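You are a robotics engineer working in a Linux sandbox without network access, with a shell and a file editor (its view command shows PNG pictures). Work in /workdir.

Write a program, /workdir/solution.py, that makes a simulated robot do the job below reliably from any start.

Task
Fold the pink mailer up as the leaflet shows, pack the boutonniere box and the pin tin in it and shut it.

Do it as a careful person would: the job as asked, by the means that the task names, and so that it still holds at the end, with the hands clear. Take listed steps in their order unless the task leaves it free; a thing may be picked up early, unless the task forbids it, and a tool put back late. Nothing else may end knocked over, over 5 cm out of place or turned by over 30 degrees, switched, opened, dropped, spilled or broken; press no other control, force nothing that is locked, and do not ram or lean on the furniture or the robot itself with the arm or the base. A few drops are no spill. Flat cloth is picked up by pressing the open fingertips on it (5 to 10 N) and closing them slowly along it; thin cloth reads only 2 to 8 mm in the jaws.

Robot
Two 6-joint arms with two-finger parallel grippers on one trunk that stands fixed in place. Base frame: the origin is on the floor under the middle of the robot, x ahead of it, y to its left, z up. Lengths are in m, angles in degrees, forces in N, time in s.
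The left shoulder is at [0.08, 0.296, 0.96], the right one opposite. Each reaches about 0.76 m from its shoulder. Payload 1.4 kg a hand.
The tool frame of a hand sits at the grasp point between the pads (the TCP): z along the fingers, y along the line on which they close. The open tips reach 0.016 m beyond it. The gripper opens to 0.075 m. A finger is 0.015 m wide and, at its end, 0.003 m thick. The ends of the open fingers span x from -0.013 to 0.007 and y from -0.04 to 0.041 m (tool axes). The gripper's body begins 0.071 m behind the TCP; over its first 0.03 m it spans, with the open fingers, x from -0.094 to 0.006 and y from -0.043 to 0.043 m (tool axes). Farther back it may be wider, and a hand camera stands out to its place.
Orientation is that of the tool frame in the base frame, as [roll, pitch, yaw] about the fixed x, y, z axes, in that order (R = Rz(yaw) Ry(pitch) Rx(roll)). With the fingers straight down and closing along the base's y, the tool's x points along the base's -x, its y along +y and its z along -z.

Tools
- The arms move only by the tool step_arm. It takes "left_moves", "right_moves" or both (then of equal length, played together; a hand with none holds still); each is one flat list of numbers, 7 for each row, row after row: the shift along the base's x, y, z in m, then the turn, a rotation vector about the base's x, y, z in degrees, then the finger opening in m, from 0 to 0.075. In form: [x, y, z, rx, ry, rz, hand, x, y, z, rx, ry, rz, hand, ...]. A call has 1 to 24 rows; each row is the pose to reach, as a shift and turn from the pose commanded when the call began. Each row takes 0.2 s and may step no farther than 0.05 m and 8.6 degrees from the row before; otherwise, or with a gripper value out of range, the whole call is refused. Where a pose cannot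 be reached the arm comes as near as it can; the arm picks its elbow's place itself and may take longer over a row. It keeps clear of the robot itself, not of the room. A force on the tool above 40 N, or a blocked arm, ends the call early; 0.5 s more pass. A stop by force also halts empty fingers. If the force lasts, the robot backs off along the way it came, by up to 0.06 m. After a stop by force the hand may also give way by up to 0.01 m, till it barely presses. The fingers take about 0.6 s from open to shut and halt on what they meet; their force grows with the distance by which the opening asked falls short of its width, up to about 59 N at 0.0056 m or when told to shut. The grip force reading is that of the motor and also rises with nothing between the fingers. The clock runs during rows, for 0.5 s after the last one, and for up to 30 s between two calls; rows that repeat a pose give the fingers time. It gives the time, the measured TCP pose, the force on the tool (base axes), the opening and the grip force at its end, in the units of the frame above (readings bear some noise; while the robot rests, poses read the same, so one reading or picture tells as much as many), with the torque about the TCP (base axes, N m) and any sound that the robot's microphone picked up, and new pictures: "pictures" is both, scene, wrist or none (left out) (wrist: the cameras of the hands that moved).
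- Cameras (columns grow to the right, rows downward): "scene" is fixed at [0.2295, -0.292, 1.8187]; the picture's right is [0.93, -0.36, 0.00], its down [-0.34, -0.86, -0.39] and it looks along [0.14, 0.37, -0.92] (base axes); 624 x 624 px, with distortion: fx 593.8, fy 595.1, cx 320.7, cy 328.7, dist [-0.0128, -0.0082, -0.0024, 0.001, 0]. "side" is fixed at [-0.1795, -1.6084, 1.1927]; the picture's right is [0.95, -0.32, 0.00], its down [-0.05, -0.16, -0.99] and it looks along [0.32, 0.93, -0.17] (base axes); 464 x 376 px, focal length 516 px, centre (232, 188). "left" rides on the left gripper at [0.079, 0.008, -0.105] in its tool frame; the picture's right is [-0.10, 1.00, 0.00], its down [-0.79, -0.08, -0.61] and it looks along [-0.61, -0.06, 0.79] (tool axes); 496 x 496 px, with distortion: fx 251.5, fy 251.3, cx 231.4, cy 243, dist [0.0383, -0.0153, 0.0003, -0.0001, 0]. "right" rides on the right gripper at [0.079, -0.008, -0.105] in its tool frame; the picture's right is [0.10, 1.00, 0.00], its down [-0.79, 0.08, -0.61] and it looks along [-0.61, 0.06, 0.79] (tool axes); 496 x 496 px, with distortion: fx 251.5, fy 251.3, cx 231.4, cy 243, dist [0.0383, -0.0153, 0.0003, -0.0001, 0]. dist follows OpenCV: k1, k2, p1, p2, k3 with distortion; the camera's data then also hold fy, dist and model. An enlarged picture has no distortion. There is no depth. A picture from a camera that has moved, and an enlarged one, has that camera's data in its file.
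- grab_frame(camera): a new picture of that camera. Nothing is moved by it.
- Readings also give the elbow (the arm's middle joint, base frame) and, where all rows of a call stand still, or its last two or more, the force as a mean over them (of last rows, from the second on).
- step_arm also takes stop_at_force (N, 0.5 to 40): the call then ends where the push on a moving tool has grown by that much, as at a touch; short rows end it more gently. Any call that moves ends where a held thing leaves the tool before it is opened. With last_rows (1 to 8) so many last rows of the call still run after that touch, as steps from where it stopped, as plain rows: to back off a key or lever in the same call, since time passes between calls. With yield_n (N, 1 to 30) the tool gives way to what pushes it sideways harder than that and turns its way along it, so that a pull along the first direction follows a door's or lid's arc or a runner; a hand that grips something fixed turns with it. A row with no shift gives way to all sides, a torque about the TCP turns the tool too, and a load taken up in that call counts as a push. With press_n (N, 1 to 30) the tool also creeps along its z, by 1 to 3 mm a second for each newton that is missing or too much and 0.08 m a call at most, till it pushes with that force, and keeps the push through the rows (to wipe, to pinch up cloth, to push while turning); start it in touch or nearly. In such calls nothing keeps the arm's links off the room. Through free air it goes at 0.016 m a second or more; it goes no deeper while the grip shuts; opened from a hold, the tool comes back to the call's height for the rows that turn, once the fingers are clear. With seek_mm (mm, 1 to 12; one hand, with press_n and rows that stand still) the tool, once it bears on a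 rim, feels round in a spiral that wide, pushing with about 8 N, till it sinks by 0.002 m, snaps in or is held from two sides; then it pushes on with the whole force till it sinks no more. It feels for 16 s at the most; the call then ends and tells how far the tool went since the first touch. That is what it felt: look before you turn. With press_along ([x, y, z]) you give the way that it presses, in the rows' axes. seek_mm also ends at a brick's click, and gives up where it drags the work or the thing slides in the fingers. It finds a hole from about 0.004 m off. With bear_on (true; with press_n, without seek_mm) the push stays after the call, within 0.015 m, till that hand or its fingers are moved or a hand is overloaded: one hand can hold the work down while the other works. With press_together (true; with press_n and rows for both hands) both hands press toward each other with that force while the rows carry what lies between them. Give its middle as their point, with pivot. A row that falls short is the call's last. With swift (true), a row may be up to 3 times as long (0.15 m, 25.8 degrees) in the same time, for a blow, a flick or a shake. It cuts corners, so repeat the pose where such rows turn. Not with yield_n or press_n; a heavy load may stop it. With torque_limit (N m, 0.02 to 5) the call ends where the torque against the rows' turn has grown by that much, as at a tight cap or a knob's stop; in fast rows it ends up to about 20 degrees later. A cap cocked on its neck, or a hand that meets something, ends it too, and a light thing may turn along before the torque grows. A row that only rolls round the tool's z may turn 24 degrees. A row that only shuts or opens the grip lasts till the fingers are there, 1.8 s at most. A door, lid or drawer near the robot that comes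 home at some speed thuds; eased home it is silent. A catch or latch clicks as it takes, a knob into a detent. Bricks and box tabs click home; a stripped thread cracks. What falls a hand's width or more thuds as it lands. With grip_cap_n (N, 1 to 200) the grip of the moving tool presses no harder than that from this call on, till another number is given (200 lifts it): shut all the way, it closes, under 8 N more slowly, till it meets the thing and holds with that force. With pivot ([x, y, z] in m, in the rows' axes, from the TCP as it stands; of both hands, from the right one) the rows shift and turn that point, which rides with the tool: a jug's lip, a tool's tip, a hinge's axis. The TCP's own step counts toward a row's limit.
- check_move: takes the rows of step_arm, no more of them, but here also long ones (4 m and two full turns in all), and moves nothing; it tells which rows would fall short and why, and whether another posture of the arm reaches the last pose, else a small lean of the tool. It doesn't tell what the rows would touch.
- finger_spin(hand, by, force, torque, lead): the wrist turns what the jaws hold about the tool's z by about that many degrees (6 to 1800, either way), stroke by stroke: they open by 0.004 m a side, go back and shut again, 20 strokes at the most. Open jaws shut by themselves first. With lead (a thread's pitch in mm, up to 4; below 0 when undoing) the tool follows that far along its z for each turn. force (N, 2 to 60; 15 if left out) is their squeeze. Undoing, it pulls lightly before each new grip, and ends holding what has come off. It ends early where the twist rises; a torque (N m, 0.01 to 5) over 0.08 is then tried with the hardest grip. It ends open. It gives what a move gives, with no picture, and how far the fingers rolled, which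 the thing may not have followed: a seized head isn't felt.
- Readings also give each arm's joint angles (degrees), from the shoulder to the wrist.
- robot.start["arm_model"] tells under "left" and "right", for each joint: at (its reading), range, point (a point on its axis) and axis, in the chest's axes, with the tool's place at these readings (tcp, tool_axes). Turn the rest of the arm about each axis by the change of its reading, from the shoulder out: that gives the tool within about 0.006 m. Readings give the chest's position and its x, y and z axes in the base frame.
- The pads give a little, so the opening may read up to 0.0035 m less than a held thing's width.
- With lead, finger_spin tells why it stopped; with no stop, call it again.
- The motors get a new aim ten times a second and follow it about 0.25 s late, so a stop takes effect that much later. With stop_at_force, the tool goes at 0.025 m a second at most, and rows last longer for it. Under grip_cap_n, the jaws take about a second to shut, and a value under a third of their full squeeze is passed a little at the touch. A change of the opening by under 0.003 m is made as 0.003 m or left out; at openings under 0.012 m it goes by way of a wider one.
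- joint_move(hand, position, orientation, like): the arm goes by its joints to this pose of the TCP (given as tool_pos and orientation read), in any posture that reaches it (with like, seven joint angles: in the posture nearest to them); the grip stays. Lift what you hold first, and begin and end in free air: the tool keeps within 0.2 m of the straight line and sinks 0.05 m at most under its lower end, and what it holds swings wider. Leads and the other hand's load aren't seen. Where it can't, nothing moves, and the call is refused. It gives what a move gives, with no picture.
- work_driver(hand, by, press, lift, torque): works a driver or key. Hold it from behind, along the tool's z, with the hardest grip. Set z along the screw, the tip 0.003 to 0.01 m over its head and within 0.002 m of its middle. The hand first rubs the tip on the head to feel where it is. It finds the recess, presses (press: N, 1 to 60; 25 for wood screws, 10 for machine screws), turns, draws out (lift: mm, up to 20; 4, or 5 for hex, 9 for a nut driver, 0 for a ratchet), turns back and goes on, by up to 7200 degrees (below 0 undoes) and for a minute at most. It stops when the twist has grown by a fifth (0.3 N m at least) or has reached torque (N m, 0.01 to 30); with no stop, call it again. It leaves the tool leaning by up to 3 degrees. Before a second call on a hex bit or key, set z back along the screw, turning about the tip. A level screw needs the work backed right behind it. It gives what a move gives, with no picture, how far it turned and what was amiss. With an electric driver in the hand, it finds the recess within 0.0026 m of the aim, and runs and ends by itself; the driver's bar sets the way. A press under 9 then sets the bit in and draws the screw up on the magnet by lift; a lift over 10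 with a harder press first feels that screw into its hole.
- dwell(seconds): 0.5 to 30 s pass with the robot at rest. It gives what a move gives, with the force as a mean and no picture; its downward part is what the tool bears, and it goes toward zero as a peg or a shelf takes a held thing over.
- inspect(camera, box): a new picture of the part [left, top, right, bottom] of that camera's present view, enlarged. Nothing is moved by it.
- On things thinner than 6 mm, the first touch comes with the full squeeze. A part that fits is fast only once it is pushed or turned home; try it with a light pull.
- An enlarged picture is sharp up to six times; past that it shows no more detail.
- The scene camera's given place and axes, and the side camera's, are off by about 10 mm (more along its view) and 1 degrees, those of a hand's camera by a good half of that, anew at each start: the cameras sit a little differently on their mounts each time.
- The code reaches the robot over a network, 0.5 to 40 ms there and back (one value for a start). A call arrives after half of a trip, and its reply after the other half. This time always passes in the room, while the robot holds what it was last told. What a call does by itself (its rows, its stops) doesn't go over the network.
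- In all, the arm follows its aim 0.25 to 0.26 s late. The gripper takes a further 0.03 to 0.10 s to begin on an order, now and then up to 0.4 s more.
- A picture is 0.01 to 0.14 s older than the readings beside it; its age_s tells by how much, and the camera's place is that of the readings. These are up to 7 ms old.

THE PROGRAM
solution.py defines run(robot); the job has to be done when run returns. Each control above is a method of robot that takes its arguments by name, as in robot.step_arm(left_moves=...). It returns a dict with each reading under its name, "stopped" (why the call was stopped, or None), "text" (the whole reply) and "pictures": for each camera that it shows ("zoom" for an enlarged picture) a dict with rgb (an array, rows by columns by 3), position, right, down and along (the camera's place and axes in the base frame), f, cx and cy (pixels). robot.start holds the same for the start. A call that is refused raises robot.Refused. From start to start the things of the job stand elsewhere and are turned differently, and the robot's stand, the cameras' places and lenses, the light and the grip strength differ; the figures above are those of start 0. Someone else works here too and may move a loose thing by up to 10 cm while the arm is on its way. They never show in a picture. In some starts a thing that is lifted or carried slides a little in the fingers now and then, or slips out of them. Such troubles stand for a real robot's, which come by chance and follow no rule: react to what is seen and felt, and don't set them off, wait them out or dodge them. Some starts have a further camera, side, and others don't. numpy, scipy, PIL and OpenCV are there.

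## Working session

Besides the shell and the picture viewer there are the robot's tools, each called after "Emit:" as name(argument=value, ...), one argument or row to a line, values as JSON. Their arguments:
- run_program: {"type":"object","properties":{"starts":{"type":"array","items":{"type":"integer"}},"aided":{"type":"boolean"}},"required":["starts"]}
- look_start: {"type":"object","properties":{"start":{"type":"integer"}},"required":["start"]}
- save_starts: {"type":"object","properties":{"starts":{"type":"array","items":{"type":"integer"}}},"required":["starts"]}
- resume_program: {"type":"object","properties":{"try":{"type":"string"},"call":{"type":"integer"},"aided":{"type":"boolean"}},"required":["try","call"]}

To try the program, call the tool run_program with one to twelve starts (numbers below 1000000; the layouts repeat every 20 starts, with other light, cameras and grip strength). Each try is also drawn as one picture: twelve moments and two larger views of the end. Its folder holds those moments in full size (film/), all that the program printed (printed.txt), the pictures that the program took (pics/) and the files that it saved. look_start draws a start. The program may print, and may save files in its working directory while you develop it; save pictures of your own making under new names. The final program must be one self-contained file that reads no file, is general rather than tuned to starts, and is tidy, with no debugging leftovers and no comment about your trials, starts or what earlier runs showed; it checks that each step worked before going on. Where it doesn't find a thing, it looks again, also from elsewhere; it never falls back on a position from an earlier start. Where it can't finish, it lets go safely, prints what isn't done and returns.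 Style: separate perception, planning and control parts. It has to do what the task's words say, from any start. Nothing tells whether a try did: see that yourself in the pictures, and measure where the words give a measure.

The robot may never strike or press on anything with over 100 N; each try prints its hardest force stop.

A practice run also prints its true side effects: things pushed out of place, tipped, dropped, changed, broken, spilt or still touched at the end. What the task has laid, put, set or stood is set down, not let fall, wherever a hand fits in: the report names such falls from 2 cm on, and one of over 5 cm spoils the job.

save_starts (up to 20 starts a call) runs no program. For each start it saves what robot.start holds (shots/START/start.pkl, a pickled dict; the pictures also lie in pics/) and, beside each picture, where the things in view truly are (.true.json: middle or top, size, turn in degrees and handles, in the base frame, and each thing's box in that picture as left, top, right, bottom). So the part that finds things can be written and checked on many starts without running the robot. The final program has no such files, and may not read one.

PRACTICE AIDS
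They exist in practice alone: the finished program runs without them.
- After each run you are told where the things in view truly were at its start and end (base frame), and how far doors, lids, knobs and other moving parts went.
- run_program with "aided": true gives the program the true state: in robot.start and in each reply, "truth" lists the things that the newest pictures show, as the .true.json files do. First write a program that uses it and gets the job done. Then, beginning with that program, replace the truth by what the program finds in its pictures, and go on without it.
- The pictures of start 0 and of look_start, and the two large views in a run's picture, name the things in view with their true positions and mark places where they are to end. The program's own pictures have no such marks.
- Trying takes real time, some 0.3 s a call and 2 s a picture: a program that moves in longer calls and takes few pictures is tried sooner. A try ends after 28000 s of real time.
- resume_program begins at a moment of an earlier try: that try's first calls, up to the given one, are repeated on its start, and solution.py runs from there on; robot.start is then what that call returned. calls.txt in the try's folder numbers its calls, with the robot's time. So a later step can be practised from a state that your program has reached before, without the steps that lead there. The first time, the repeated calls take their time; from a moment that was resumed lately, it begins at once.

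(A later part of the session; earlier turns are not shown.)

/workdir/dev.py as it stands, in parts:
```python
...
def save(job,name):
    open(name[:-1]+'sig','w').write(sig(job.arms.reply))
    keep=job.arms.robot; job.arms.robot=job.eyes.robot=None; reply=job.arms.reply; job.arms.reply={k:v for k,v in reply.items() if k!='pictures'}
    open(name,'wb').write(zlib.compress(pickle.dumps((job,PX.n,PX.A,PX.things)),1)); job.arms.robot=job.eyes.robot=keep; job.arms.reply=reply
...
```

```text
truly, parts that move: pink mailer left inner wall turns from 90 (shut) to 0 (open) degrees: 0 at the start, -0.1 to 110.4 on the way, 98.8 at the end; pink mailer left front ear turns from 90 (shut) to 0 (open) degrees: -0 at the start, -25.2 to 153.1 on the way, 89.5 at the end; pink mailer left wall top turns from 90 (shut) to 0 (open) degrees: 0 at the start, -1.4 to 99.1 on the way, 80.5 at the end; pink mailer left outer wall turns from 90 (shut) to 0 (open) degrees: -0 at the start, -0.2 to 90.5 on the way, 89.6 at the end; pink mailer front wall turns from 90 (shut) to 0 (open) degrees: 0 at the start, 0 to 145.5 on the way, 89.2 at the end; pink mailer right front ear turns from 90 (shut) to 0 (open) degrees: -0 at the start, -47.3 to 155.2 on the way, 89.8 at the end; pink mailer right outer wall turns from 90 (shut) to 0 (open) degrees: -0 at the start, -0.1 to 90.7 on the way, 89.7 at the end; pink mailer back wall turns from 90 (shut) to 0 (open) degrees: -0 at the start, -0.1 to 151.7 on the way, 91.1 at the end
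The mailer is folded, packed and shut.

start 55: the program ran to its end; ended at 1528 s after 1108 calls; force stops 0; side effects: none; picture: runs/082_start55/film.png
truly, at the start (base frame, m): pink mailer middle [0.259, 0.01, 0.731], turned -77.0 degrees; boutonniere box middle [0.512, -0.202, 0.742], turned -52.0 degrees; pink mailer inside top [0.263, 0.011, 0.733], turned -77.0 degrees; pin tin middle [0.408, 0.294, 0.739], turned -126.0 degrees; pink mailer left back ear middle [0.32, 0.137, 0.731], turned to 0.0 degrees (shut 90.0, open 0.0); pink mailer left outer wall middle [0.232, 0.128, 0.731], turned to -0.0 degrees (shut 90.0, open 0.0); pink mailer left wall top middle [0.224, 0.163, 0.731], turned to 0.0 degrees (shut 90.0, open 0.0); pink mailer left inner wall middle [0.216, 0.197, 0.731], turned to 0.0 degrees (shut 90.0, open 0.0); pink mailer left lid wing middle [0.408, 0.149, 0.731], turned to 0.0 degrees (shut 90.0, open 0.0); pink mailer back wall middle [0.346, 0.03, 0.731], turned to -0.0 degrees (shut 90.0, open 0.0); pink mailer left front ear middle [0.149, 0.097, 0.731], turned to -0.0 degrees (shut 90.0, open 0.0); pink mailer lid middle [0.431, 0.05, 0.731], turned to -0.0 degrees (shut 90.0, open 0.0); short cream rose middle [0.286, 0.433, 0.808], turned -90.0 degrees; pink mailer front wall middle [0.173, -0.01, 0.731], turned to 0.0 degrees (shut 90.0, open 0.0); short cream rose middle [0.196, 0.433, 0.808], turned -90.0 degrees; pink mailer tuck flap middle [0.513, 0.069, 0.731], turned to -0.0 degrees (shut 90.0, open 0.0)
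truly, at the end (base frame, m): pink mailer middle [0.4, -0.007, 0.731], turned -88.0 degrees; boutonniere box middle [0.403, -0.039, 0.745], turned 2.0 degrees; pink mailer inside top [0.404, -0.007, 0.733], turned -88.0 degrees; pin tin middle [0.406, 0.019, 0.742], turned -145.0 degrees; pink mailer right wall top middle [0.403, -0.092, 0.797], turned to 81.1 degrees (shut 90.0, open 0.0); pink mailer left wall top middle [0.397, 0.078, 0.797], turned to 80.7 degrees (shut 90.0, open 0.0); pink mailer right outer wall middle [0.403, -0.095, 0.764], turned to 89.6 degrees (shut 90.0, open 0.0); pink mailer right front ear middle [0.372, -0.093, 0.763], turned to 89.5 degrees (shut 90.0, open 0.0); pink mailer left outer wall middle [0.397, 0.081, 0.764], turned to 89.6 degrees (shut 90.0, open 0.0); pink mailer right lid wing middle [0.404, -0.084, 0.771], turned to 90.5 degrees (shut 90.0, open 0.0); pink mailer right inner wall middle [0.403, -0.088, 0.766], turned to 98.2 degrees (shut 90.0, open 0.0); pink mailer left front ear middle [0.365, 0.077, 0.763], turned to 89.5 degrees (shut 90.0, open 0.0); pink mailer left lid wing middle [0.398, 0.07, 0.771], turned to 91.1 degrees (shut 90.0, open 0.0); pink mailer left inner wall middle [0.397, 0.074, 0.766], turned to 98.6 degrees (shut 90.0, open 0.0); pink mailer right back ear middle [0.434, -0.091, 0.762], turned to 89.5 degrees (shut 90.0, open 0.0); pink mailer left back ear middle [0.428, 0.079, 0.762], turned to 89.5 degrees (shut 90.0, open 0.0)
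truly, parts that move: pink mailer left back ear turns from 90 (shut) to 0 (open) degrees: 0 at the start, -53.7 to 156.9 on the way, 89.5 at the end; pink mailer left outer wall turns from 90 (shut) to 0 (open) degrees: -0 at the start, -0.2 to 90.5 on the way, 89.6 at the end; pink mailer left wall top turns from 90 (shut) to 0 (open) degrees: 0 at the start, -1.8 to 98.2 on the way, 80.7 at the end; pink mailer left inner wall turns from 90 (shut) to 0 (open) degrees: 0 at the start, -0.1 to 110.5 on the way, 98.6 at the end; pink mailer left lid wing turns from 90 (shut) to 0 (open) degrees: 0 at the start, -33.4 to 153 on the way, 91.1 at the end; pink mailer back wall turns from 90 (shut) to 0 (open) degrees: -0 at the start, -0.1 to 145.3 on the way, 91.1 at the end; pink mailer left front ear turns from 90 (shut) to 0 (open) degrees: -0 at the start, -25.1 to 154.5 on the way, 89.5 at the end; pink mailer lid turns from 90 (shut) to 0 (open) degrees: -0 at the start, -9 to 90.1 on the way, 90.1 at the end
The mailer is folded, packed and shut.

start 56: the program ran to its end; ended at 1578 s after 1103 calls; force stops 2, the hardest at 40 N; side effects: none; picture: runs/082_start56/film.png
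truly, at the start (base frame, m): pink mailer middle [0.337, 0.03, 0.731], turned -81.0 degrees; boutonniere box middle [0.492, -0.272, 0.742], turned -147.0 degrees; pink mailer inside top [0.341, 0.03, 0.733], turned -81.0 degrees; pin tin middle [0.476, 0.327, 0.739], turned -133.0 degrees; short red rose middle [0.336, 0.459, 0.808], turned -90.0 degrees; short red rose middle [0.246, 0.459, 0.808], turned -90.0 degrees; short cream rose middle [0.336, 0.383, 0.808], turned -90.0 degrees; short cream rose middle [0.246, 0.383, 0.808], turned -90.0 degrees; tube cap middle [0.29, 0.582, 0.736], turned -90.0 degrees; rose rack middle [0.29, 0.422, 0.755], turned -90.0 degrees; tube cap middle [0.29, 0.642, 0.736], turned -90.0 degrees; hat box middle [0.47, 0.672, 0.779], turned -90.0 degrees; pink mailer left inner wall middle [0.307, 0.219, 0.731], turned to 0.0 degrees (shut 90.0, open 0.0); pink mailer right inner wall middle [0.367, -0.16, 0.731], turned to 0.0 degrees (shut 90.0, open 0.0); pink mailer right wall top middle [0.361, -0.125, 0.731], turned to 0.0 degrees (shut 90.0, open 0.0); pink mailer left wall top middle [0.312, 0.185, 0.731], turned to 0.0 degrees (shut 90.0, open 0.0)
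truly, at the end (base frame, m): pink mailer middle [0.41, -0.008, 0.731], turned -87.0 degrees; boutonniere box middle [0.413, -0.038, 0.745], turned -175.0 degrees; pink mailer inside top [0.414, -0.008, 0.733], turned -87.0 degrees; pin tin middle [0.411, 0.02, 0.742], turned -131.0 degrees; short cream rose middle [0.336, 0.383, 0.808], turned -90.0 degrees; pink mailer right wall top middle [0.414, -0.093, 0.797], turned to 81.0 degrees (shut 90.0, open 0.0); pink mailer left wall top middle [0.406, 0.077, 0.797], turned to 80.6 degrees (shut 90.0, open 0.0); pink mailer right outer wall middle [0.415, -0.096, 0.764], turned to 89.6 degrees (shut 90.0, open 0.0); pink mailer right front ear middle [0.383, -0.094, 0.763], turned to 89.5 degrees (shut 90.0, open 0.0); pink mailer right inner wall middle [0.414, -0.089, 0.766], turned to 98.3 degrees (shut 90.0, open 0.0); pink mailer right lid wing middle [0.415, -0.084, 0.771], turned to 92.1 degrees (shut 90.0, open 0.0); pink mailer left outer wall middle [0.406, 0.081, 0.764], turned to 89.6 degrees (shut 90.0, open 0.0); pink mailer left inner wall middle [0.406, 0.074, 0.766], turned to 98.7 degrees (shut 90.0, open 0.0); pink mailer left lid wing middle [0.408, 0.069, 0.771], turned to 91.1 degrees (shut 90.0, open 0.0); pink mailer right back ear middle [0.445, -0.091, 0.762], turned to 89.5 degrees (shut 90.0, open 0.0); pink mailer left front ear middle [0.374, 0.076, 0.763], turned to 89.5 degrees (shut 90.0, open 0.0)
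truly, parts that move: pink mailer left inner wall turns from 90 (shut) to 0 (open) degrees: 0 at the start, -0.1 to 110.3 on the way, 98.7 at the end; pink mailer right inner wall turns from 90 (shut) to 0 (open) degrees: 0 at the start, 0 to 110 on the way, 98.3 at the end; pink mailer right wall top turns from 90 (shut) to 0 (open) degrees: 0 at the start, -1.5 to 98.8 on the way, 81 at the end; pink mailer left wall top turns from 90 (shut) to 0 (open) degrees: 0 at the start, -1.6 to 98.8 on the way, 80.6 at the end; pink mailer left back ear turns from 90 (shut) to 0 (open) degrees: 0 at the start, -54.3 to 159.1 on the way, 89.5 at the end; pink mailer left outer wall turns from 90 (shut) to 0 (open) degrees: -0 at the start, -0.2 to 90.5 on the way, 89.6 at the end; pink mailer right outer wall turns from 90 (shut) to 0 (open) degrees: -0 at the start, -0.1 to 90.7 on the way, 89.6 at the end; pink mailer left lid wing turns from 90 (shut) to 0 (open) degrees: 0 at the start, -33.6 to 153 on the way, 91.1 at the end
The mailer is folded, packed and shut.

start 60: the program ran to its end; ended at 1510 s after 1049 calls; force stops 0; side effects: none; picture: runs/082_start60/film.png
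truly, at the start (base frame, m): pink mailer middle [0.404, 0.147, 0.731], turned -116.0 degrees; boutonniere box middle [0.572, -0.164, 0.742], turned -158.0 degrees; pink mailer inside top [0.407, 0.146, 0.733], turned -116.0 degrees; pin tin middle [0.299, 0.377, 0.739], turned 121.0 degrees; pink mailer front wall middle [0.324, 0.186, 0.731], turned to 0.0 degrees (shut 90.0, open 0.0); pink mailer left front ear middle [0.373, 0.285, 0.731], turned to -0.0 degrees (shut 90.0, open 0.0); short cream rose middle [0.296, 0.483, 0.808], turned -90.0 degrees; pink mailer left outer wall middle [0.456, 0.256, 0.731], turned to -0.0 degrees (shut 90.0, open 0.0); short cream rose middle [0.386, 0.483, 0.808], turned -90.0 degrees; pink mailer right front ear middle [0.277, 0.087, 0.731], turned to -0.0 degrees (shut 90.0, open 0.0); pink mailer left wall top middle [0.472, 0.289, 0.731], turned to 0.0 degrees (shut 90.0, open 0.0); pink mailer left inner wall middle [0.487, 0.32, 0.731], turned to 0.0 degrees (shut 90.0, open 0.0); pink mailer right outer wall middle [0.351, 0.039, 0.731], turned to -0.0 degrees (shut 90.0, open 0.0); pink mailer back wall middle [0.484, 0.109, 0.731], turned to -0.0 degrees (shut 90.0, open 0.0); pink mailer left back ear middle [0.53, 0.208, 0.731], turned to 0.0 degrees (shut 90.0, open 0.0); pink mailer right wall top middle [0.335, 0.006, 0.731], turned to 0.0 degrees (shut 90.0, open 0.0)
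truly, at the end (base frame, m): pink mailer middle [0.409, -0.02, 0.731], turned -92.0 degrees; boutonniere box middle [0.41, -0.052, 0.745], turned -180.0 degrees; pink mailer inside top [0.413, -0.02, 0.733], turned -92.0 degrees; pin tin middle [0.41, 0.009, 0.742], turned 41.0 degrees; pink mailer right wall top middle [0.406, -0.105, 0.797], turned to 81.0 degrees (shut 90.0, open 0.0); pink mailer left wall top middle [0.412, 0.065, 0.797], turned to 80.8 degrees (shut 90.0, open 0.0); pink mailer right outer wall middle [0.406, -0.109, 0.764], turned to 89.7 degrees (shut 90.0, open 0.0); pink mailer left outer wall middle [0.412, 0.068, 0.764], turned to 89.6 degrees (shut 90.0, open 0.0); pink mailer right front ear middle [0.375, -0.104, 0.763], turned to 89.8 degrees (shut 90.0, open 0.0); pink mailer left front ear middle [0.381, 0.066, 0.763], turned to 89.5 degrees (shut 90.0, open 0.0); pink mailer right inner wall middle [0.407, -0.102, 0.766], turned to 98.3 degrees (shut 90.0, open 0.0); pink mailer right lid wing middle [0.408, -0.096, 0.77], turned to 92.3 degrees (shut 90.0, open 0.0); pink mailer left inner wall middle [0.412, 0.061, 0.766], turned to 98.5 degrees (shut 90.0, open 0.0); pink mailer left lid wing middle [0.413, 0.056, 0.77], turned to 92.2 degrees (shut 90.0, open 0.0); pink mailer right back ear middle [0.437, -0.106, 0.762], turned to 89.8 degrees (shut 90.0, open 0.0); pink mailer left back ear middle [0.443, 0.064, 0.762], turned to 89.5 degrees (shut 90.0, open 0.0)
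truly, parts that move: pink mailer front wall turns from 90 (shut) to 0 (open) degrees: 0 at the start, 0 to 145.5 on the way, 89.4 at the end; pink mailer left front ear turns from 90 (shut) to 0 (open) degrees: -0 at the start, -25.2 to 155.2 on the way, 89.5 at the end; pink mailer left outer wall turns from 90 (shut) to 0 (open) degrees: -0 at the start, -0.2 to 90.6 on the way, 89.6 at the end; pink mailer right front ear turns from 90 (shut) to 0 (open) degrees: -0 at the start, -41.4 to 154.8 on the way, 89.8 at the end; pink mailer left wall top turns from 90 (shut) to 0 (open) degrees: 0 at the start, -1.3 to 98.1 on the way, 80.8 at the end; pink mailer left inner wall turns from 90 (shut) to 0 (open) degrees: 0 at the start, 0 to 110.4 on the way, 98.5 at the end; pink mailer right outer wall turns from 90 (shut) to 0 (open) degrees: -0 at the start, -0.2 to 91 on the way, 89.7 at the end; pink mailer back wall turns from 90 (shut) to 0 (open) degrees: -0 at the start, -0.1 to 145.4 on the way, 91 at the end
The mailer is folded, packed and shut.

start 61: the program ran to its end; ended at 1623 s after 1168 calls; force stops 0; side effects: none; picture: runs/082_start61/film.png
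truly, at the start (base frame, m): pink mailer middle [0.412, 0.027, 0.731], turned -53.0 degrees; boutonniere box middle [0.647, -0.196, 0.742], turned -101.0 degrees; pink mailer inside top [0.416, 0.03, 0.733], turned -53.0 degrees; pin tin middle [0.508, 0.418, 0.739], turned -42.0 degrees; pink mailer left inner wall middle [0.296, 0.18, 0.731], turned to 0.0 degrees (shut 90.0, open 0.0); pink mailer left wall top middle [0.317, 0.152, 0.731], turned to 0.0 degrees (shut 90.0, open 0.0); pink mailer left outer wall middle [0.339, 0.124, 0.731], turned to -0.0 degrees (shut 90.0, open 0.0); pink mailer left front ear middle [0.276, 0.062, 0.731], turned to -0.0 degrees (shut 90.0, open 0.0); pink mailer left back ear middle [0.415, 0.168, 0.731], turned to 0.0 degrees (shut 90.0, open 0.0); pink mailer front wall middle [0.342, -0.026, 0.731], turned to 0.0 degrees (shut 90.0, open 0.0); pink mailer left lid wing middle [0.491, 0.215, 0.731], turned to 0.0 degrees (shut 90.0, open 0.0); pink mailer back wall middle [0.483, 0.082, 0.731], turned to -0.0 degrees (shut 90.0, open 0.0); short cream rose middle [0.296, 0.483, 0.808], turned -90.0 degrees; short cream rose middle [0.386, 0.483, 0.808], turned -90.0 degrees; pink mailer lid middle [0.552, 0.135, 0.731], turned to -0.0 degrees (shut 90.0, open 0.0); pink mailer right front ear middle [0.41, -0.113, 0.731], turned to -0.0 degrees (shut 90.0, open 0.0)
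truly, at the end (base frame, m): pink mailer middle [0.403, -0.015, 0.731], turned -90.0 degrees; boutonniere box middle [0.407, -0.046, 0.745], turned -178.0 degrees; pink mailer inside top [0.407, -0.015, 0.733], turned -90.0 degrees; pin tin middle [0.404, 0.013, 0.742], turned -101.0 degrees; pink mailer right wall top middle [0.403, -0.1, 0.797], turned to 81.4 degrees (shut 90.0, open 0.0); pink mailer left wall top middle [0.403, 0.07, 0.797], turned to 80.5 degrees (shut 90.0, open 0.0); pink mailer right outer wall middle [0.403, -0.104, 0.764], turned to 89.7 degrees (shut 90.0, open 0.0); pink mailer left outer wall middle [0.403, 0.073, 0.764], turned to 89.6 degrees (shut 90.0, open 0.0); pink mailer right front ear middle [0.371, -0.1, 0.763], turned to 89.8 degrees (shut 90.0, open 0.0); pink mailer right lid wing middle [0.403, -0.092, 0.771], turned to 90.8 degrees (shut 90.0, open 0.0); pink mailer right inner wall middle [0.403, -0.097, 0.766], turned to 97.9 degrees (shut 90.0, open 0.0); pink mailer left front ear middle [0.371, 0.07, 0.763], turned to 89.5 degrees (shut 90.0, open 0.0); pink mailer left inner wall middle [0.403, 0.066, 0.766], turned to 98.8 degrees (shut 90.0, open 0.0); pink mailer left lid wing middle [0.403, 0.061, 0.771], turned to 91.8 degrees (shut 90.0, open 0.0); pink mailer left back ear middle [0.433, 0.07, 0.762], turned to 89.5 degrees (shut 90.0, open 0.0); pink mailer right back ear middle [0.433, -0.1, 0.762], turned to 90.0 degrees (shut 90.0, open 0.0)
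truly, parts that move: pink mailer left inner wall turns from 90 (shut) to 0 (open) degrees: 0 at the start, -0.1 to 110.3 on the way, 98.8 at the end; pink mailer left wall top turns from 90 (shut) to 0 (open) degrees: 0 at the start, -1.4 to 98.9 on the way, 80.5 at the end; pink mailer left outer wall turns from 90 (shut) to 0 (open) degrees: -0 at the start, -0.2 to 90.5 on the way, 89.6 at the end; pink mailer left front ear turns from 90 (shut) to 0 (open) degrees: -0 at the start, -19 to 151.5 on the way, 89.5 at the end; pink mailer left back ear turns from 90 (shut) to 0 (open) degrees: 0 at the start, -58 to 156.1 on the way, 89.5 at the end; pink mailer front wall turns from 90 (shut) to 0 (open) degrees: 0 at the start, 0 to 143.3 on the way, 89.3 at the end; pink mailer left lid wing turns from 90 (shut) to 0 (open) degrees: 0 at the start, -33.8 to 154.2 on the way, 91.8 at the end; pink mailer back wall turns from 90 (shut) to 0 (open) degrees: -0 at the start, -0.1 to 145.2 on the way, 91 at the end
The mailer is folded, packed and shut.

start 65: the program ran to its end; ended at 1573 s after 1120 calls; force stops 1, the hardest at 40 N; side effects: none; picture: runs/082_start65/film.png
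truly, at the start (base frame, m): pink mailer middle [0.301, 0.092, 0.731], turned -95.0 degrees; boutonniere box middle [0.494, -0.122, 0.742], turned -41.0 degrees; pink mailer inside top [0.305, 0.092, 0.733], turned -95.0 degrees; pin tin middle [0.287, 0.394, 0.739], turned 136.0 degrees; short cream rose middle [0.286, 0.483, 0.808], turned -90.0 degrees; pink mailer left inner wall middle [0.316, 0.283, 0.731], turned to 0.0 degrees (shut 90.0, open 0.0); pink mailer left wall top middle [0.314, 0.248, 0.731], turned to 0.0 degrees (shut 90.0, open 0.0); pink mailer left outer wall middle [0.311, 0.212, 0.731], turned to -0.0 degrees (shut 90.0, open 0.0); short cream rose middle [0.196, 0.483, 0.808], turned -90.0 degrees; pink mailer left front ear middle [0.223, 0.209, 0.731], turned to -0.0 degrees (shut 90.0, open 0.0); pink mailer left back ear middle [0.397, 0.195, 0.731], turned to 0.0 degrees (shut 90.0, open 0.0); pink mailer front wall middle [0.213, 0.099, 0.731], turned to 0.0 degrees (shut 90.0, open 0.0); short red rose middle [0.286, 0.559, 0.808], turned -90.0 degrees; pink mailer back wall middle [0.39, 0.085, 0.731], turned to -0.0 degrees (shut 90.0, open 0.0); pink mailer left lid wing middle [0.485, 0.178, 0.731], turned to 0.0 degrees (shut 90.0, open 0.0); short red rose middle [0.196, 0.559, 0.808], turned -90.0 degrees
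truly, at the end (base frame, m): pink mailer middle [0.389, -0.023, 0.731], turned -89.0 degrees; boutonniere box middle [0.391, -0.053, 0.745], turned 2.0 degrees; pink mailer inside top [0.393, -0.023, 0.733], turned -89.0 degrees; pin tin middle [0.388, 0.004, 0.742], turned 51.0 degrees; pink mailer right wall top middle [0.391, -0.108, 0.797], turned to 80.9 degrees (shut 90.0, open 0.0); pink mailer left wall top middle [0.388, 0.062, 0.797], turned to 80.7 degrees (shut 90.0, open 0.0); pink mailer right outer wall middle [0.391, -0.111, 0.764], turned to 89.7 degrees (shut 90.0, open 0.0); pink mailer left outer wall middle [0.388, 0.066, 0.764], turned to 89.6 degrees (shut 90.0, open 0.0); pink mailer right front ear middle [0.359, -0.108, 0.763], turned to 89.8 degrees (shut 90.0, open 0.0); pink mailer right inner wall middle [0.391, -0.104, 0.766], turned to 98.3 degrees (shut 90.0, open 0.0); pink mailer right lid wing middle [0.391, -0.099, 0.771], turned to 91.5 degrees (shut 90.0, open 0.0); pink mailer left inner wall middle [0.388, 0.058, 0.766], turned to 98.5 degrees (shut 90.0, open 0.0); pink mailer left front ear middle [0.357, 0.062, 0.763], turned to 89.5 degrees (shut 90.0, open 0.0); pink mailer left lid wing middle [0.389, 0.053, 0.771], turned to 91.7 degrees (shut 90.0, open 0.0); pink mailer left back ear middle [0.419, 0.063, 0.762], turned to 89.5 degrees (shut 90.0, open 0.0); pink mailer right back ear middle [0.421, -0.107, 0.762], turned to 90.0 degrees (shut 90.0, open 0.0)
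truly, parts that move: pink mailer left inner wall turns from 90 (shut) to 0 (open) degrees: 0 at the start, 0 to 110.4 on the way, 98.5 at the end; pink mailer left wall top turns from 90 (shut) to 0 (open) degrees: 0 at the start, -2.4 to 98.4 on the way, 80.7 at the end; pink mailer left outer wall turns from 90 (shut) to 0 (open) degrees: -0 at the start, -0.1 to 92 on the way, 89.6 at the end; pink mailer left front ear turns from 90 (shut) to 0 (open) degrees: -0 at the start, -13.6 to 155.4 on the way, 89.5 at the end; pink mailer left back ear turns from 90 (shut) to 0 (open) degrees: 0 at the start, -50 to 156.2 on the way, 89.5 at the end; pink mailer front wall turns from 90 (shut) to 0 (open) degrees: 0 at the start, 0 to 141.5 on the way, 89.3 at the end; pink mailer back wall turns from 90 (shut) to 0 (open) degrees: -0 at the start, -0.1 to 145.4 on the way, 91.1 at the end; pink mailer left lid wing turns from 90 (shut) to 0 (open) degrees: 0 at the start, -1.9 to 154.4 on the way, 91.7 at the end
The mailer is folded, packed and shut.

start 79: the program ran to its end; ended at 1654 s after 1160 calls; force stops 0; side effects: none; picture: runs/082_start79/film.png
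truly, at the start (base frame, m): pink mailer middle [0.387, 0.118, 0.731], turned -123.0 degrees; boutonniere box middle [0.55, -0.2, 0.742], turned -56.0 degrees; pink mailer inside top [0.39, 0.116, 0.733], turned -123.0 degrees; pin tin middle [0.375, 0.327, 0.739], turned 10.0 degrees; pink mailer left front ear middle [0.374, 0.259, 0.731], turned to -0.0 degrees (shut 90.0, open 0.0); pink mailer front wall middle [0.313, 0.167, 0.731], turned to 0.0 degrees (shut 90.0, open 0.0); pink mailer left outer wall middle [0.453, 0.22, 0.731], turned to -0.0 degrees (shut 90.0, open 0.0); short cream rose middle [0.296, 0.483, 0.808], turned -90.0 degrees; short cream rose middle [0.386, 0.483, 0.808], turned -90.0 degrees; pink mailer left wall top middle [0.473, 0.25, 0.731], turned to 0.0 degrees (shut 90.0, open 0.0); pink mailer right front ear middle [0.253, 0.075, 0.731], turned to -0.0 degrees (shut 90.0, open 0.0); pink mailer left inner wall middle [0.492, 0.279, 0.731], turned to 0.0 degrees (shut 90.0, open 0.0); pink mailer left back ear middle [0.521, 0.162, 0.731], turned to 0.0 degrees (shut 90.0, open 0.0); pink mailer right outer wall middle [0.321, 0.017, 0.731], turned to -0.0 degrees (shut 90.0, open 0.0); pink mailer back wall middle [0.462, 0.07, 0.731], turned to -0.0 degrees (shut 90.0, open 0.0); pink mailer right wall top middle [0.301, -0.013, 0.731], turned to 0.0 degrees (shut 90.0, open 0.0)
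truly, at the end (base frame, m): pink mailer middle [0.397, -0.013, 0.731], turned -89.0 degrees; boutonniere box middle [0.402, -0.043, 0.745], turned 2.0 degrees; pink mailer inside top [0.401, -0.013, 0.733], turned -89.0 degrees; pin tin middle [0.395, 0.014, 0.742], turned -28.0 degrees; pink mailer right wall top middle [0.398, -0.098, 0.797], turned to 80.7 degrees (shut 90.0, open 0.0); pink mailer left wall top middle [0.396, 0.072, 0.797], turned to 80.7 degrees (shut 90.0, open 0.0); pink mailer right outer wall middle [0.398, -0.102, 0.764], turned to 89.7 degrees (shut 90.0, open 0.0); pink mailer right front ear middle [0.366, -0.099, 0.763], turned to 89.8 degrees (shut 90.0, open 0.0); pink mailer left outer wall middle [0.396, 0.075, 0.764], turned to 89.6 degrees (shut 90.0, open 0.0); pink mailer right lid wing middle [0.399, -0.09, 0.771], turned to 90.5 degrees (shut 90.0, open 0.0); pink mailer right inner wall middle [0.398, -0.095, 0.766], turned to 98.6 degrees (shut 90.0, open 0.0); pink mailer left front ear middle [0.365, 0.071, 0.763], turned to 89.5 degrees (shut 90.0, open 0.0); pink mailer left inner wall middle [0.396, 0.068, 0.766], turned to 98.6 degrees (shut 90.0, open 0.0); pink mailer left lid wing middle [0.397, 0.063, 0.771], turned to 91.3 degrees (shut 90.0, open 0.0); pink mailer right back ear middle [0.429, -0.098, 0.762], turned to 90.0 degrees (shut 90.0, open 0.0); pink mailer left back ear middle [0.427, 0.072, 0.762], turned to 89.5 degrees (shut 90.0, open 0.0)
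truly, parts that move: pink mailer left front ear turns from 90 (shut) to 0 (open) degrees: -0 at the start, -40.5 to 152.9 on the way, 89.5 at the end; pink mailer front wall turns from 90 (shut) to 0 (open) degrees: 0 at the start, 0 to 146 on the way, 89.3 at the end; pink mailer left outer wall turns from 90 (shut) to 0 (open) degrees: -0 at the start, -0.2 to 90.7 on the way, 89.6 at the end; pink mailer left wall top turns from 90 (shut) to 0 (open) degrees: 0 at the start, -1 to 98.5 on the way, 80.7 at the end; pink mailer right front ear turns from 90 (shut) to 0 (open) degrees: -0 at the start, -26.5 to 153 on the way, 89.8 at the end; pink mailer left inner wall turns from 90 (shut) to 0 (open) degrees: 0 at the start, 0 to 110.3 on the way, 98.6 at the end; pink mailer left back ear turns from 90 (shut) to 0 (open) degrees: 0 at the start, -47.7 to 156.6 on the way, 89.5 at the end; pink mailer right outer wall turns from 90 (shut) to 0 (open) degrees: -0 at the start, -0.2 to 90.5 on the way, 89.7 at the end
The mailer is folded, packed and shut.
```

```bash
cd /workdir; ls runs/082_start50/film; sed -n '/def side_wall/,/def first_side/p' src/e_job.py
```

```text
00_0s.png
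01_45s.png
02_102s.png
03_156s.png
04_246s.png
05_392s.png
06_632s.png
07_783s.png
08_972s.png
09_1185s.png
10_1399s.png
11_1665s.png
    def side_wall(self, hand):
        """Three passes: stand the outer wall up, crease its top, roll the inner wall into its slots."""
        arms, s = self.arms, SIDE[hand]
        outer, top, inner = (hand[0] + k for k in "OTI")

        def folds():
            return [self.angle(k) for k in (outer, top, inner)]

        def stand_up():
            path = wall_path(hand, raise_stages(self.angle(inner)))
            self.approach(hand, path(0).plus(0, 18 * s, 22))
            arms.settle(hand, path(0).plus(0, 18 * s, 2))
            arms.move(hand, [path(0).plus(0, 0, 1)], step=5)
            lead = arms.follow(hand, path, [1, 1.5, *np.arange(2, 5.1, 0.5)], most=12)
            arms.wait(3)
            arms.ease_back(hand, path, (4.5, 4, 3.5, 3, 2.6), lead)
            arms.move(hand, [path(2.6).plus(0, 25 * s, 10)] * 2)

        def crease():
            self.square_walls(hand)
            path = wall_path(hand, crease_stages(*folds()))
            self.near(hand, path(0).plus(0, 20 * s, 0))
            arms.settle(hand, path(0))
            lead = arms.follow(hand, path, np.arange(1, 6.1, 0.5), most=20)
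            ridge = path(7).plus(*lead * [1, 1, 0])
            arms.move(hand, [ridge.pushing((0, 0, -force)) for force in (8, 14, 20, 26)], step=6)
            arms.wait(8)
            arms.move(hand, [ridge.pushing((0, 0, -force)) for force in (20, 14, 8)], step=6)
            arms.ease_back(hand, path, np.arange(7.5, 12.1, 0.5), lead * 0.6)
            arms.move(hand, [path(12).plus(0, 20 * s, 20)] * 2)

        def roll():
            self.square_walls(hand)
            path = wall_path(hand, roll_stages(*folds()))
            self.near(hand, path(0).back(35))
            arms.settle(hand, path(0))
            arms.follow(hand, path, np.arange(1, 10.1, 0.5), most=12)
            astride = Aim(vec(-12, 84.8 * s, path(10).tip[2]), path(10).axes, 18)
            self.latch(hand, astride)
            astride = arms.here(hand).opened(min(OPEN, max(26, arms.width(hand) + 8)))
            arms.jaws(hand, astride.width)
            arms.resync(hand)
            arms.move(hand, [astride, astride.plus(0, 0, 70)], step=15)
            self.withdraw(hand)

        def check_roll():
            clicked = "click" in arms.heard
            if not clicked:
                self.belief.expect(top, 45, 8)
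                self.look(hand, **{outer: (52, 20, 94), inner: (65, 0, 134)})
            if clicked or self.angle(outer) > 83:
                self.belief.expect(top, 80, 3)
                self.belief.loosen(L=2)
                self.look(hand, **{outer: (90, 80, 94), inner: (99, 85 if clicked else 60, 110)})

        def latched():
            return self.angle(outer) > 83 and self.angle(top) + self.angle(inner) > 166

        def check_crease():
            self.belief.expect(top, 40, 5)
            self.look(hand, **{outer: (42, 10, 70), inner: (30, -30, 60)})
            self.belief.loosen(**{top: 20, inner: 20})
            self.look(hand, shift=0)

        self.flatten_wing(hand)
        self.belief.loosen(**{top: 2})
        self.bend("a side wall does not stand up", hand, stand_up, outer, (46, 0, 70), 30, 22,
                  **{inner: (self.angle(inner) + 7, 0, 50)})
        self.achieve("the top of a side wall is not creased", hand, crease, check_crease,
                     lambda: self.angle(top) > 36, lambda: self.angle(top) + self.angle(inner) > 52, tries=2)
        self.achieve("a side wall's tabs do not hold", hand, roll, check_roll, latched)
        self.belief.expect("L", self.angle("L") + self.angle("B") - 89.5, 1.5)
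        self.eyes.fixed.discard("L")
        square = {outer: 90, "F": 90, "B": 89.5, hand[0] + "FE": 90, hand[0] + "BE": 90}
        for hinge, angle in (square | {top: 80, inner: 99}).items():
            self.belief.expect(hinge, angle, 0.7)
            self.eyes.fixed.add(hinge)

    def near(self, hand, aim):
        """Go to an aim beside the mailer: straight if the hand is there already, else from above."""
        if norm(self.arms.tip(hand) - aim.tip) > 110:
            self.approach(hand, aim)
        self.arms.move(hand, [aim], step=15)
        self.arms.resync(hand)

    def latch(self, hand, astride):
        """Pinch the two walls together, then draw the inner one down till its tabs click."""
        arms = self.arms
        arms.heard = ""
        for _ in range(4):
            arms.move(hand, [astride], step=6)
            if arms.jaws(hand, 2, 9) > 32:
                break
            if arms.width(hand) > 10.8:
                if arms.jaws(hand, 2, 35) > 10.8:
                    arms.jaws(hand, 2, 55)
                arms.jaws(hand, 15)
                arms.jaws(hand, 2, 9)
            pinch = arms.here(hand)
            arms.resync(hand)
            for force in (6, 12, 18, 24, 30):
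                done = "click" in arms.heard
                arms.move(hand, [pinch.pushing((0, 0, -force))], step=4)
                if done:
                    break
            arms.move(hand, [pinch], step=5)
            arms.jaws(hand, 18)
            if "click" in arms.heard:
                break

    def top_held(self, hand):
        """Pressing on a side wall's top also seats its tabs."""
        return self.holding(hand, Aim(vec(-5, 87 * SIDE[hand], 68), jaws_across(hand, 5, 28)), (0, 0, -29), 35)

    def first_side(self):
```

View /workdir/runs/082_start50/film.png

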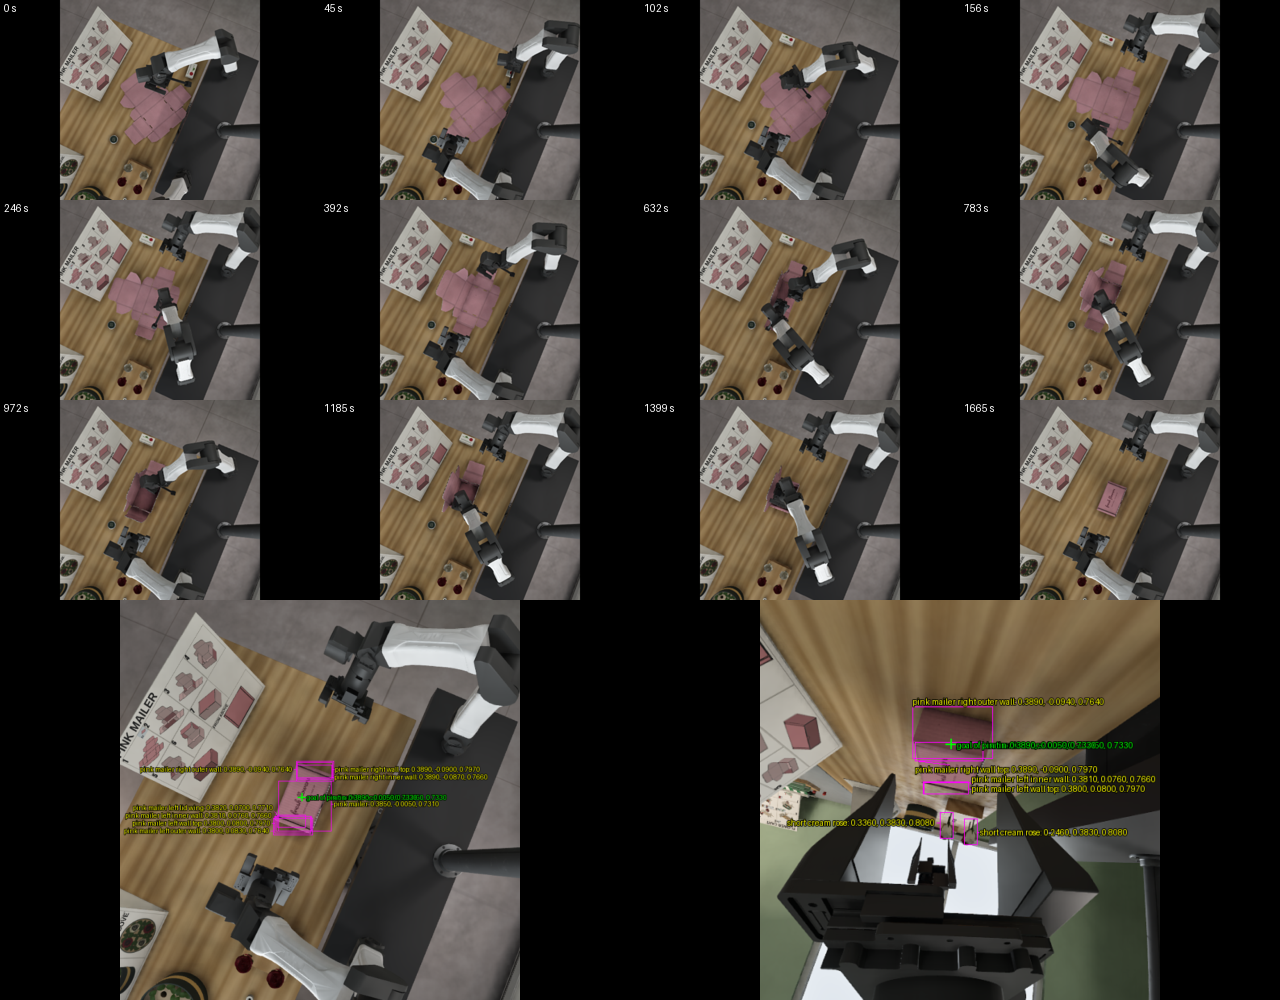

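```bash
cd /workdir; sed -n '/def first_side/,$p' src/e_job.py; python3 - <<'E'
from PIL import Image
import glob
W=Image.new('RGB',(1280,960))
for i,r in enumerate(sorted(glob.glob('/workdir/runs/082_*'))):
    fs=sorted(glob.glob(r+'/pics/*.png'),key=lambda f:int(f.split('/')[-1].split('_')[0])); print(r[-7:],[f.split('/')[-1] for f in fs[-4:]])
    W.paste(Image.open(fs[-3]).convert('RGB').resize((320,320)),(320*(i%4),320*(i//4)))
W.save('/workdir/v/a.png')
E
```

```text
    def first_side(self):
        hand = OTHER[self.first]
        self.recentre()
        if hand[0] + "O" not in self.eyes.fixed:
            with self.base_held(self.first):
                for wall in "FB":
                    self.ear(hand, wall)
                self.side_wall(hand)

    def second_side(self):
        self.recentre()
        if self.first[0] + "O" not in self.eyes.fixed:
            with self.base_held(OTHER[self.first]):
                self.side_wall(self.first)

    # ---- The lid

    def wings(self):
        arms = self.arms
        self.recentre(LID_SHIFT)
        for hand, s in SIDE.items():
            wing = hand[0] + "W"

            def act():
                path, start = wing_path(hand, self.belief.angles), self.angle(wing)
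                self.approach(hand, path(start).plus(16, 45 * s, 20), 170)
                arms.move(hand, [path(start).plus(16, 0, 0)], step=12)
                arms.settle(hand, path(start).plus(4, 0, 0))
                lead = arms.follow(hand, path, np.linspace(start + 8, 157, 15), most=16)
                arms.wait(10)
                arms.ease_back(hand, path, range(147, 70, -10), lead)
                arms.move(hand, [path(72).plus(0, 50 * s, 20)], step=12)
                self.withdraw(hand)

            if self.angle(wing) < 87:
                with self.front_gripped(OTHER[hand]) as aim, \
                        self.pressing(OTHER[hand], aim, (0, 4.5 * s, -14)):
                    self.bend("a wing does not stay in", hand, act, wing, (92, -14, 116), 87, 80, L=self.about("L", 12))

    def shut(self):
        hand, arms = LEFT, self.arms

        def crease_tuck():
            grip = tuck_grip(hand, self.angle("L"), self.angle("K")).opened(50)
            arms.move(hand, [grip.back(70).plus(0, 60, 0), grip.back(70)])
            arms.resync(hand)
            arms.move(hand, [grip.back(70)] * 2)
            self.glance(hand)
            lid, tuck = self.angle("L"), self.angle("K")
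            arms.settle(hand, tuck_grip(hand, lid, tuck).opened(50))
            if 1 < arms.jaws(hand, 0, 30) < 7:
                there, back = np.linspace(0, 1, 14)[1:], np.linspace(1, 0, 7)[1:]
                arms.move(hand, [tuck_grip(hand, lid - 12 * u, tuck + (92 - tuck) * u) for u in there])
                arms.wait(10)
                arms.move(hand, [tuck_grip(hand, lid - 12 * u, 55 + 37 * u) for u in back])
                tuck = 55
            arms.jaws(hand, 40)
            clear = tuck_grip(hand, lid, tuck).opened(40).back(70)
            arms.move(hand, [clear], step=15)
            arms.move(hand, [clear.plus(0, 60, 0)])
            self.withdraw(hand)

        def swing():
            path = shut_path(hand, self.angle("L"), self.angle("K"))
            above = path(0).plus(0, 0, 24)
            arms.move(hand, [above.plus(-20, 150, 8), above.plus(0, 0, 8)])
            arms.resync(hand)
            arms.move(hand, [above], step=15)
            arms.settle(hand, path(0).plus(0, 0, 4))
            lead = arms.follow(hand, path, np.arange(0, 10.1, 0.5), most=14, gain=0.6)
            path = lid_home_path(hand, path(10).width)
            arms.follow(hand, path, (72, 74, 76, 78, 82, 86, 89, 90), most=8, gain=0.5, lead=lead / 2)
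            arms.wait(2)
            arms.move(hand, [path(90).pushing((0, 0, 0)).plus(0, 0, up) for up in (4, 20, 100)], step=10)
            self.withdraw(hand)

        def press():
            def at(a):
                return Aim(on_panel({"B": 90.5, "L": a}, "L", [215, 0, -2]), jaws_across(hand, 15, 15))

            start = self.angle("L")
            self.approach(hand, at(start).plus(0, 0, 30))
            for a, force in zip(np.linspace(min(start + 5, 90), 90, 5), (2, 4, 6, 9, 12)):
                arms.move(hand, [at(a).pushing((0, 0, -force))], step=4)
            arms.wait(8)
            arms.move(hand, [at(90).plus(0, 0, 5)], step=5)
            self.withdraw(hand)

        def check_swing():
            self.belief.expect("K", 100, 8)
            self.look(hand, L=(88, 0, 94), K=(90, 30, 134))

        if self.angle("L") < 20:
            self.recentre(LID_SHIFT, 10, 3.5)
            with self.top_held(hand):
                arms.wait(1)
        with self.top_held(OTHER[hand]):
            self.bend("the tuck is not creased", hand, crease_tuck, "K", (53, -6, 76), 44, 36, L=self.about("L", 14))
            self.achieve("the tuck is not inside the front wall", hand, swing, check_swing,
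                         lambda: self.angle("L") > 70)
            self.achieve("the lid is not quite shut", hand, press, check_swing, lambda: self.angle("L") > 87.5,
                         lambda: self.angle("L") > 84)
        arms.wait(5)
        self.look(*SIDE, L=(90, 40, 94))
        if self.angle("L") < 84:
            raise Blocked("the lid has sprung up")

    # ---- All of it

    def find_again(self):
        """Look with every hinge in doubt that is not latched; if that fails, with the arms aside."""
        doubts = {k: (a, a - 30, min(a + 20, 120)) for k, a in self.belief.angles.items()
                  if k not in self.eyes.fixed and k[1:] != "T" and abs(a) > 4}
        try:
            self.look(*SIDE, shift=8, **doubts)
        except Lost:
            self.stand_aside()
            try:
                self.look(shift=8, **doubts)
            finally:
                self.come_in()
                self.withdraw(*SIDE)

    def do(self, step):
        """Run a step; after a mishap, back off, look, and take the step up again."""
        reason = None
        for _ in range(5):
            try:
                if reason and self.planner:
                    self.find_again()
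                return step()
            except Mishap as why:
                reason = why
                self.back_off(*SIDE)
        raise Unfinished(reason)


def run(robot):
    job = Job(robot)
    steps = job.steps()
    for index, (_, step) in enumerate(steps):
        try:
            job.do(step)
        except (Unfinished, robot.Refused, ValueError, cv2.error) as why:
            job.back_off(*SIDE)
            print(f"Stopped: {why}. Not done:", "; ".join(name for name, _ in steps[index:]))
            return
    print("The mailer is folded, packed and shut.")
start46 ['1164_scene.png', '1170_zoom.png', '1171_zoom.png', '1172_zoom.png']
start49 ['1205_scene.png', '1211_zoom.png', '1212_zoom.png', '1213_zoom.png']
start50 ['1208_zoom.png', '1214_zoom.png', '1215_zoom.png', '1216_zoom.png']
start51 ['1156_zoom.png', '1162_zoom.png', '1163_zoom.png', '1164_zoom.png']
start53 ['1149_zoom.png', '1155_zoom.png', '1156_zoom.png', '1157_zoom.png']
start54 ['1061_zoom.png', '1067_zoom.png', '1068_zoom.png', '1069_zoom.png']
start55 ['1163_zoom.png', '1170_zoom.png', '1171_zoom.png', '1172_zoom.png']
start56 ['1159_zoom.png', '1165_zoom.png', '1166_zoom.png', '1167_zoom.png']
start60 ['1103_zoom.png', '1109_zoom.png', '1110_zoom.png', '1111_zoom.png']
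start61 ['1223_zoom.png', '1229_zoom.png', '1230_zoom.png', '1231_zoom.png']
start65 ['1175_zoom.png', '1182_zoom.png', '1183_zoom.png', '1184_zoom.png']
start79 ['1218_zoom.png', '1224_zoom.png', '1225_zoom.png', '1226_zoom.png']
```

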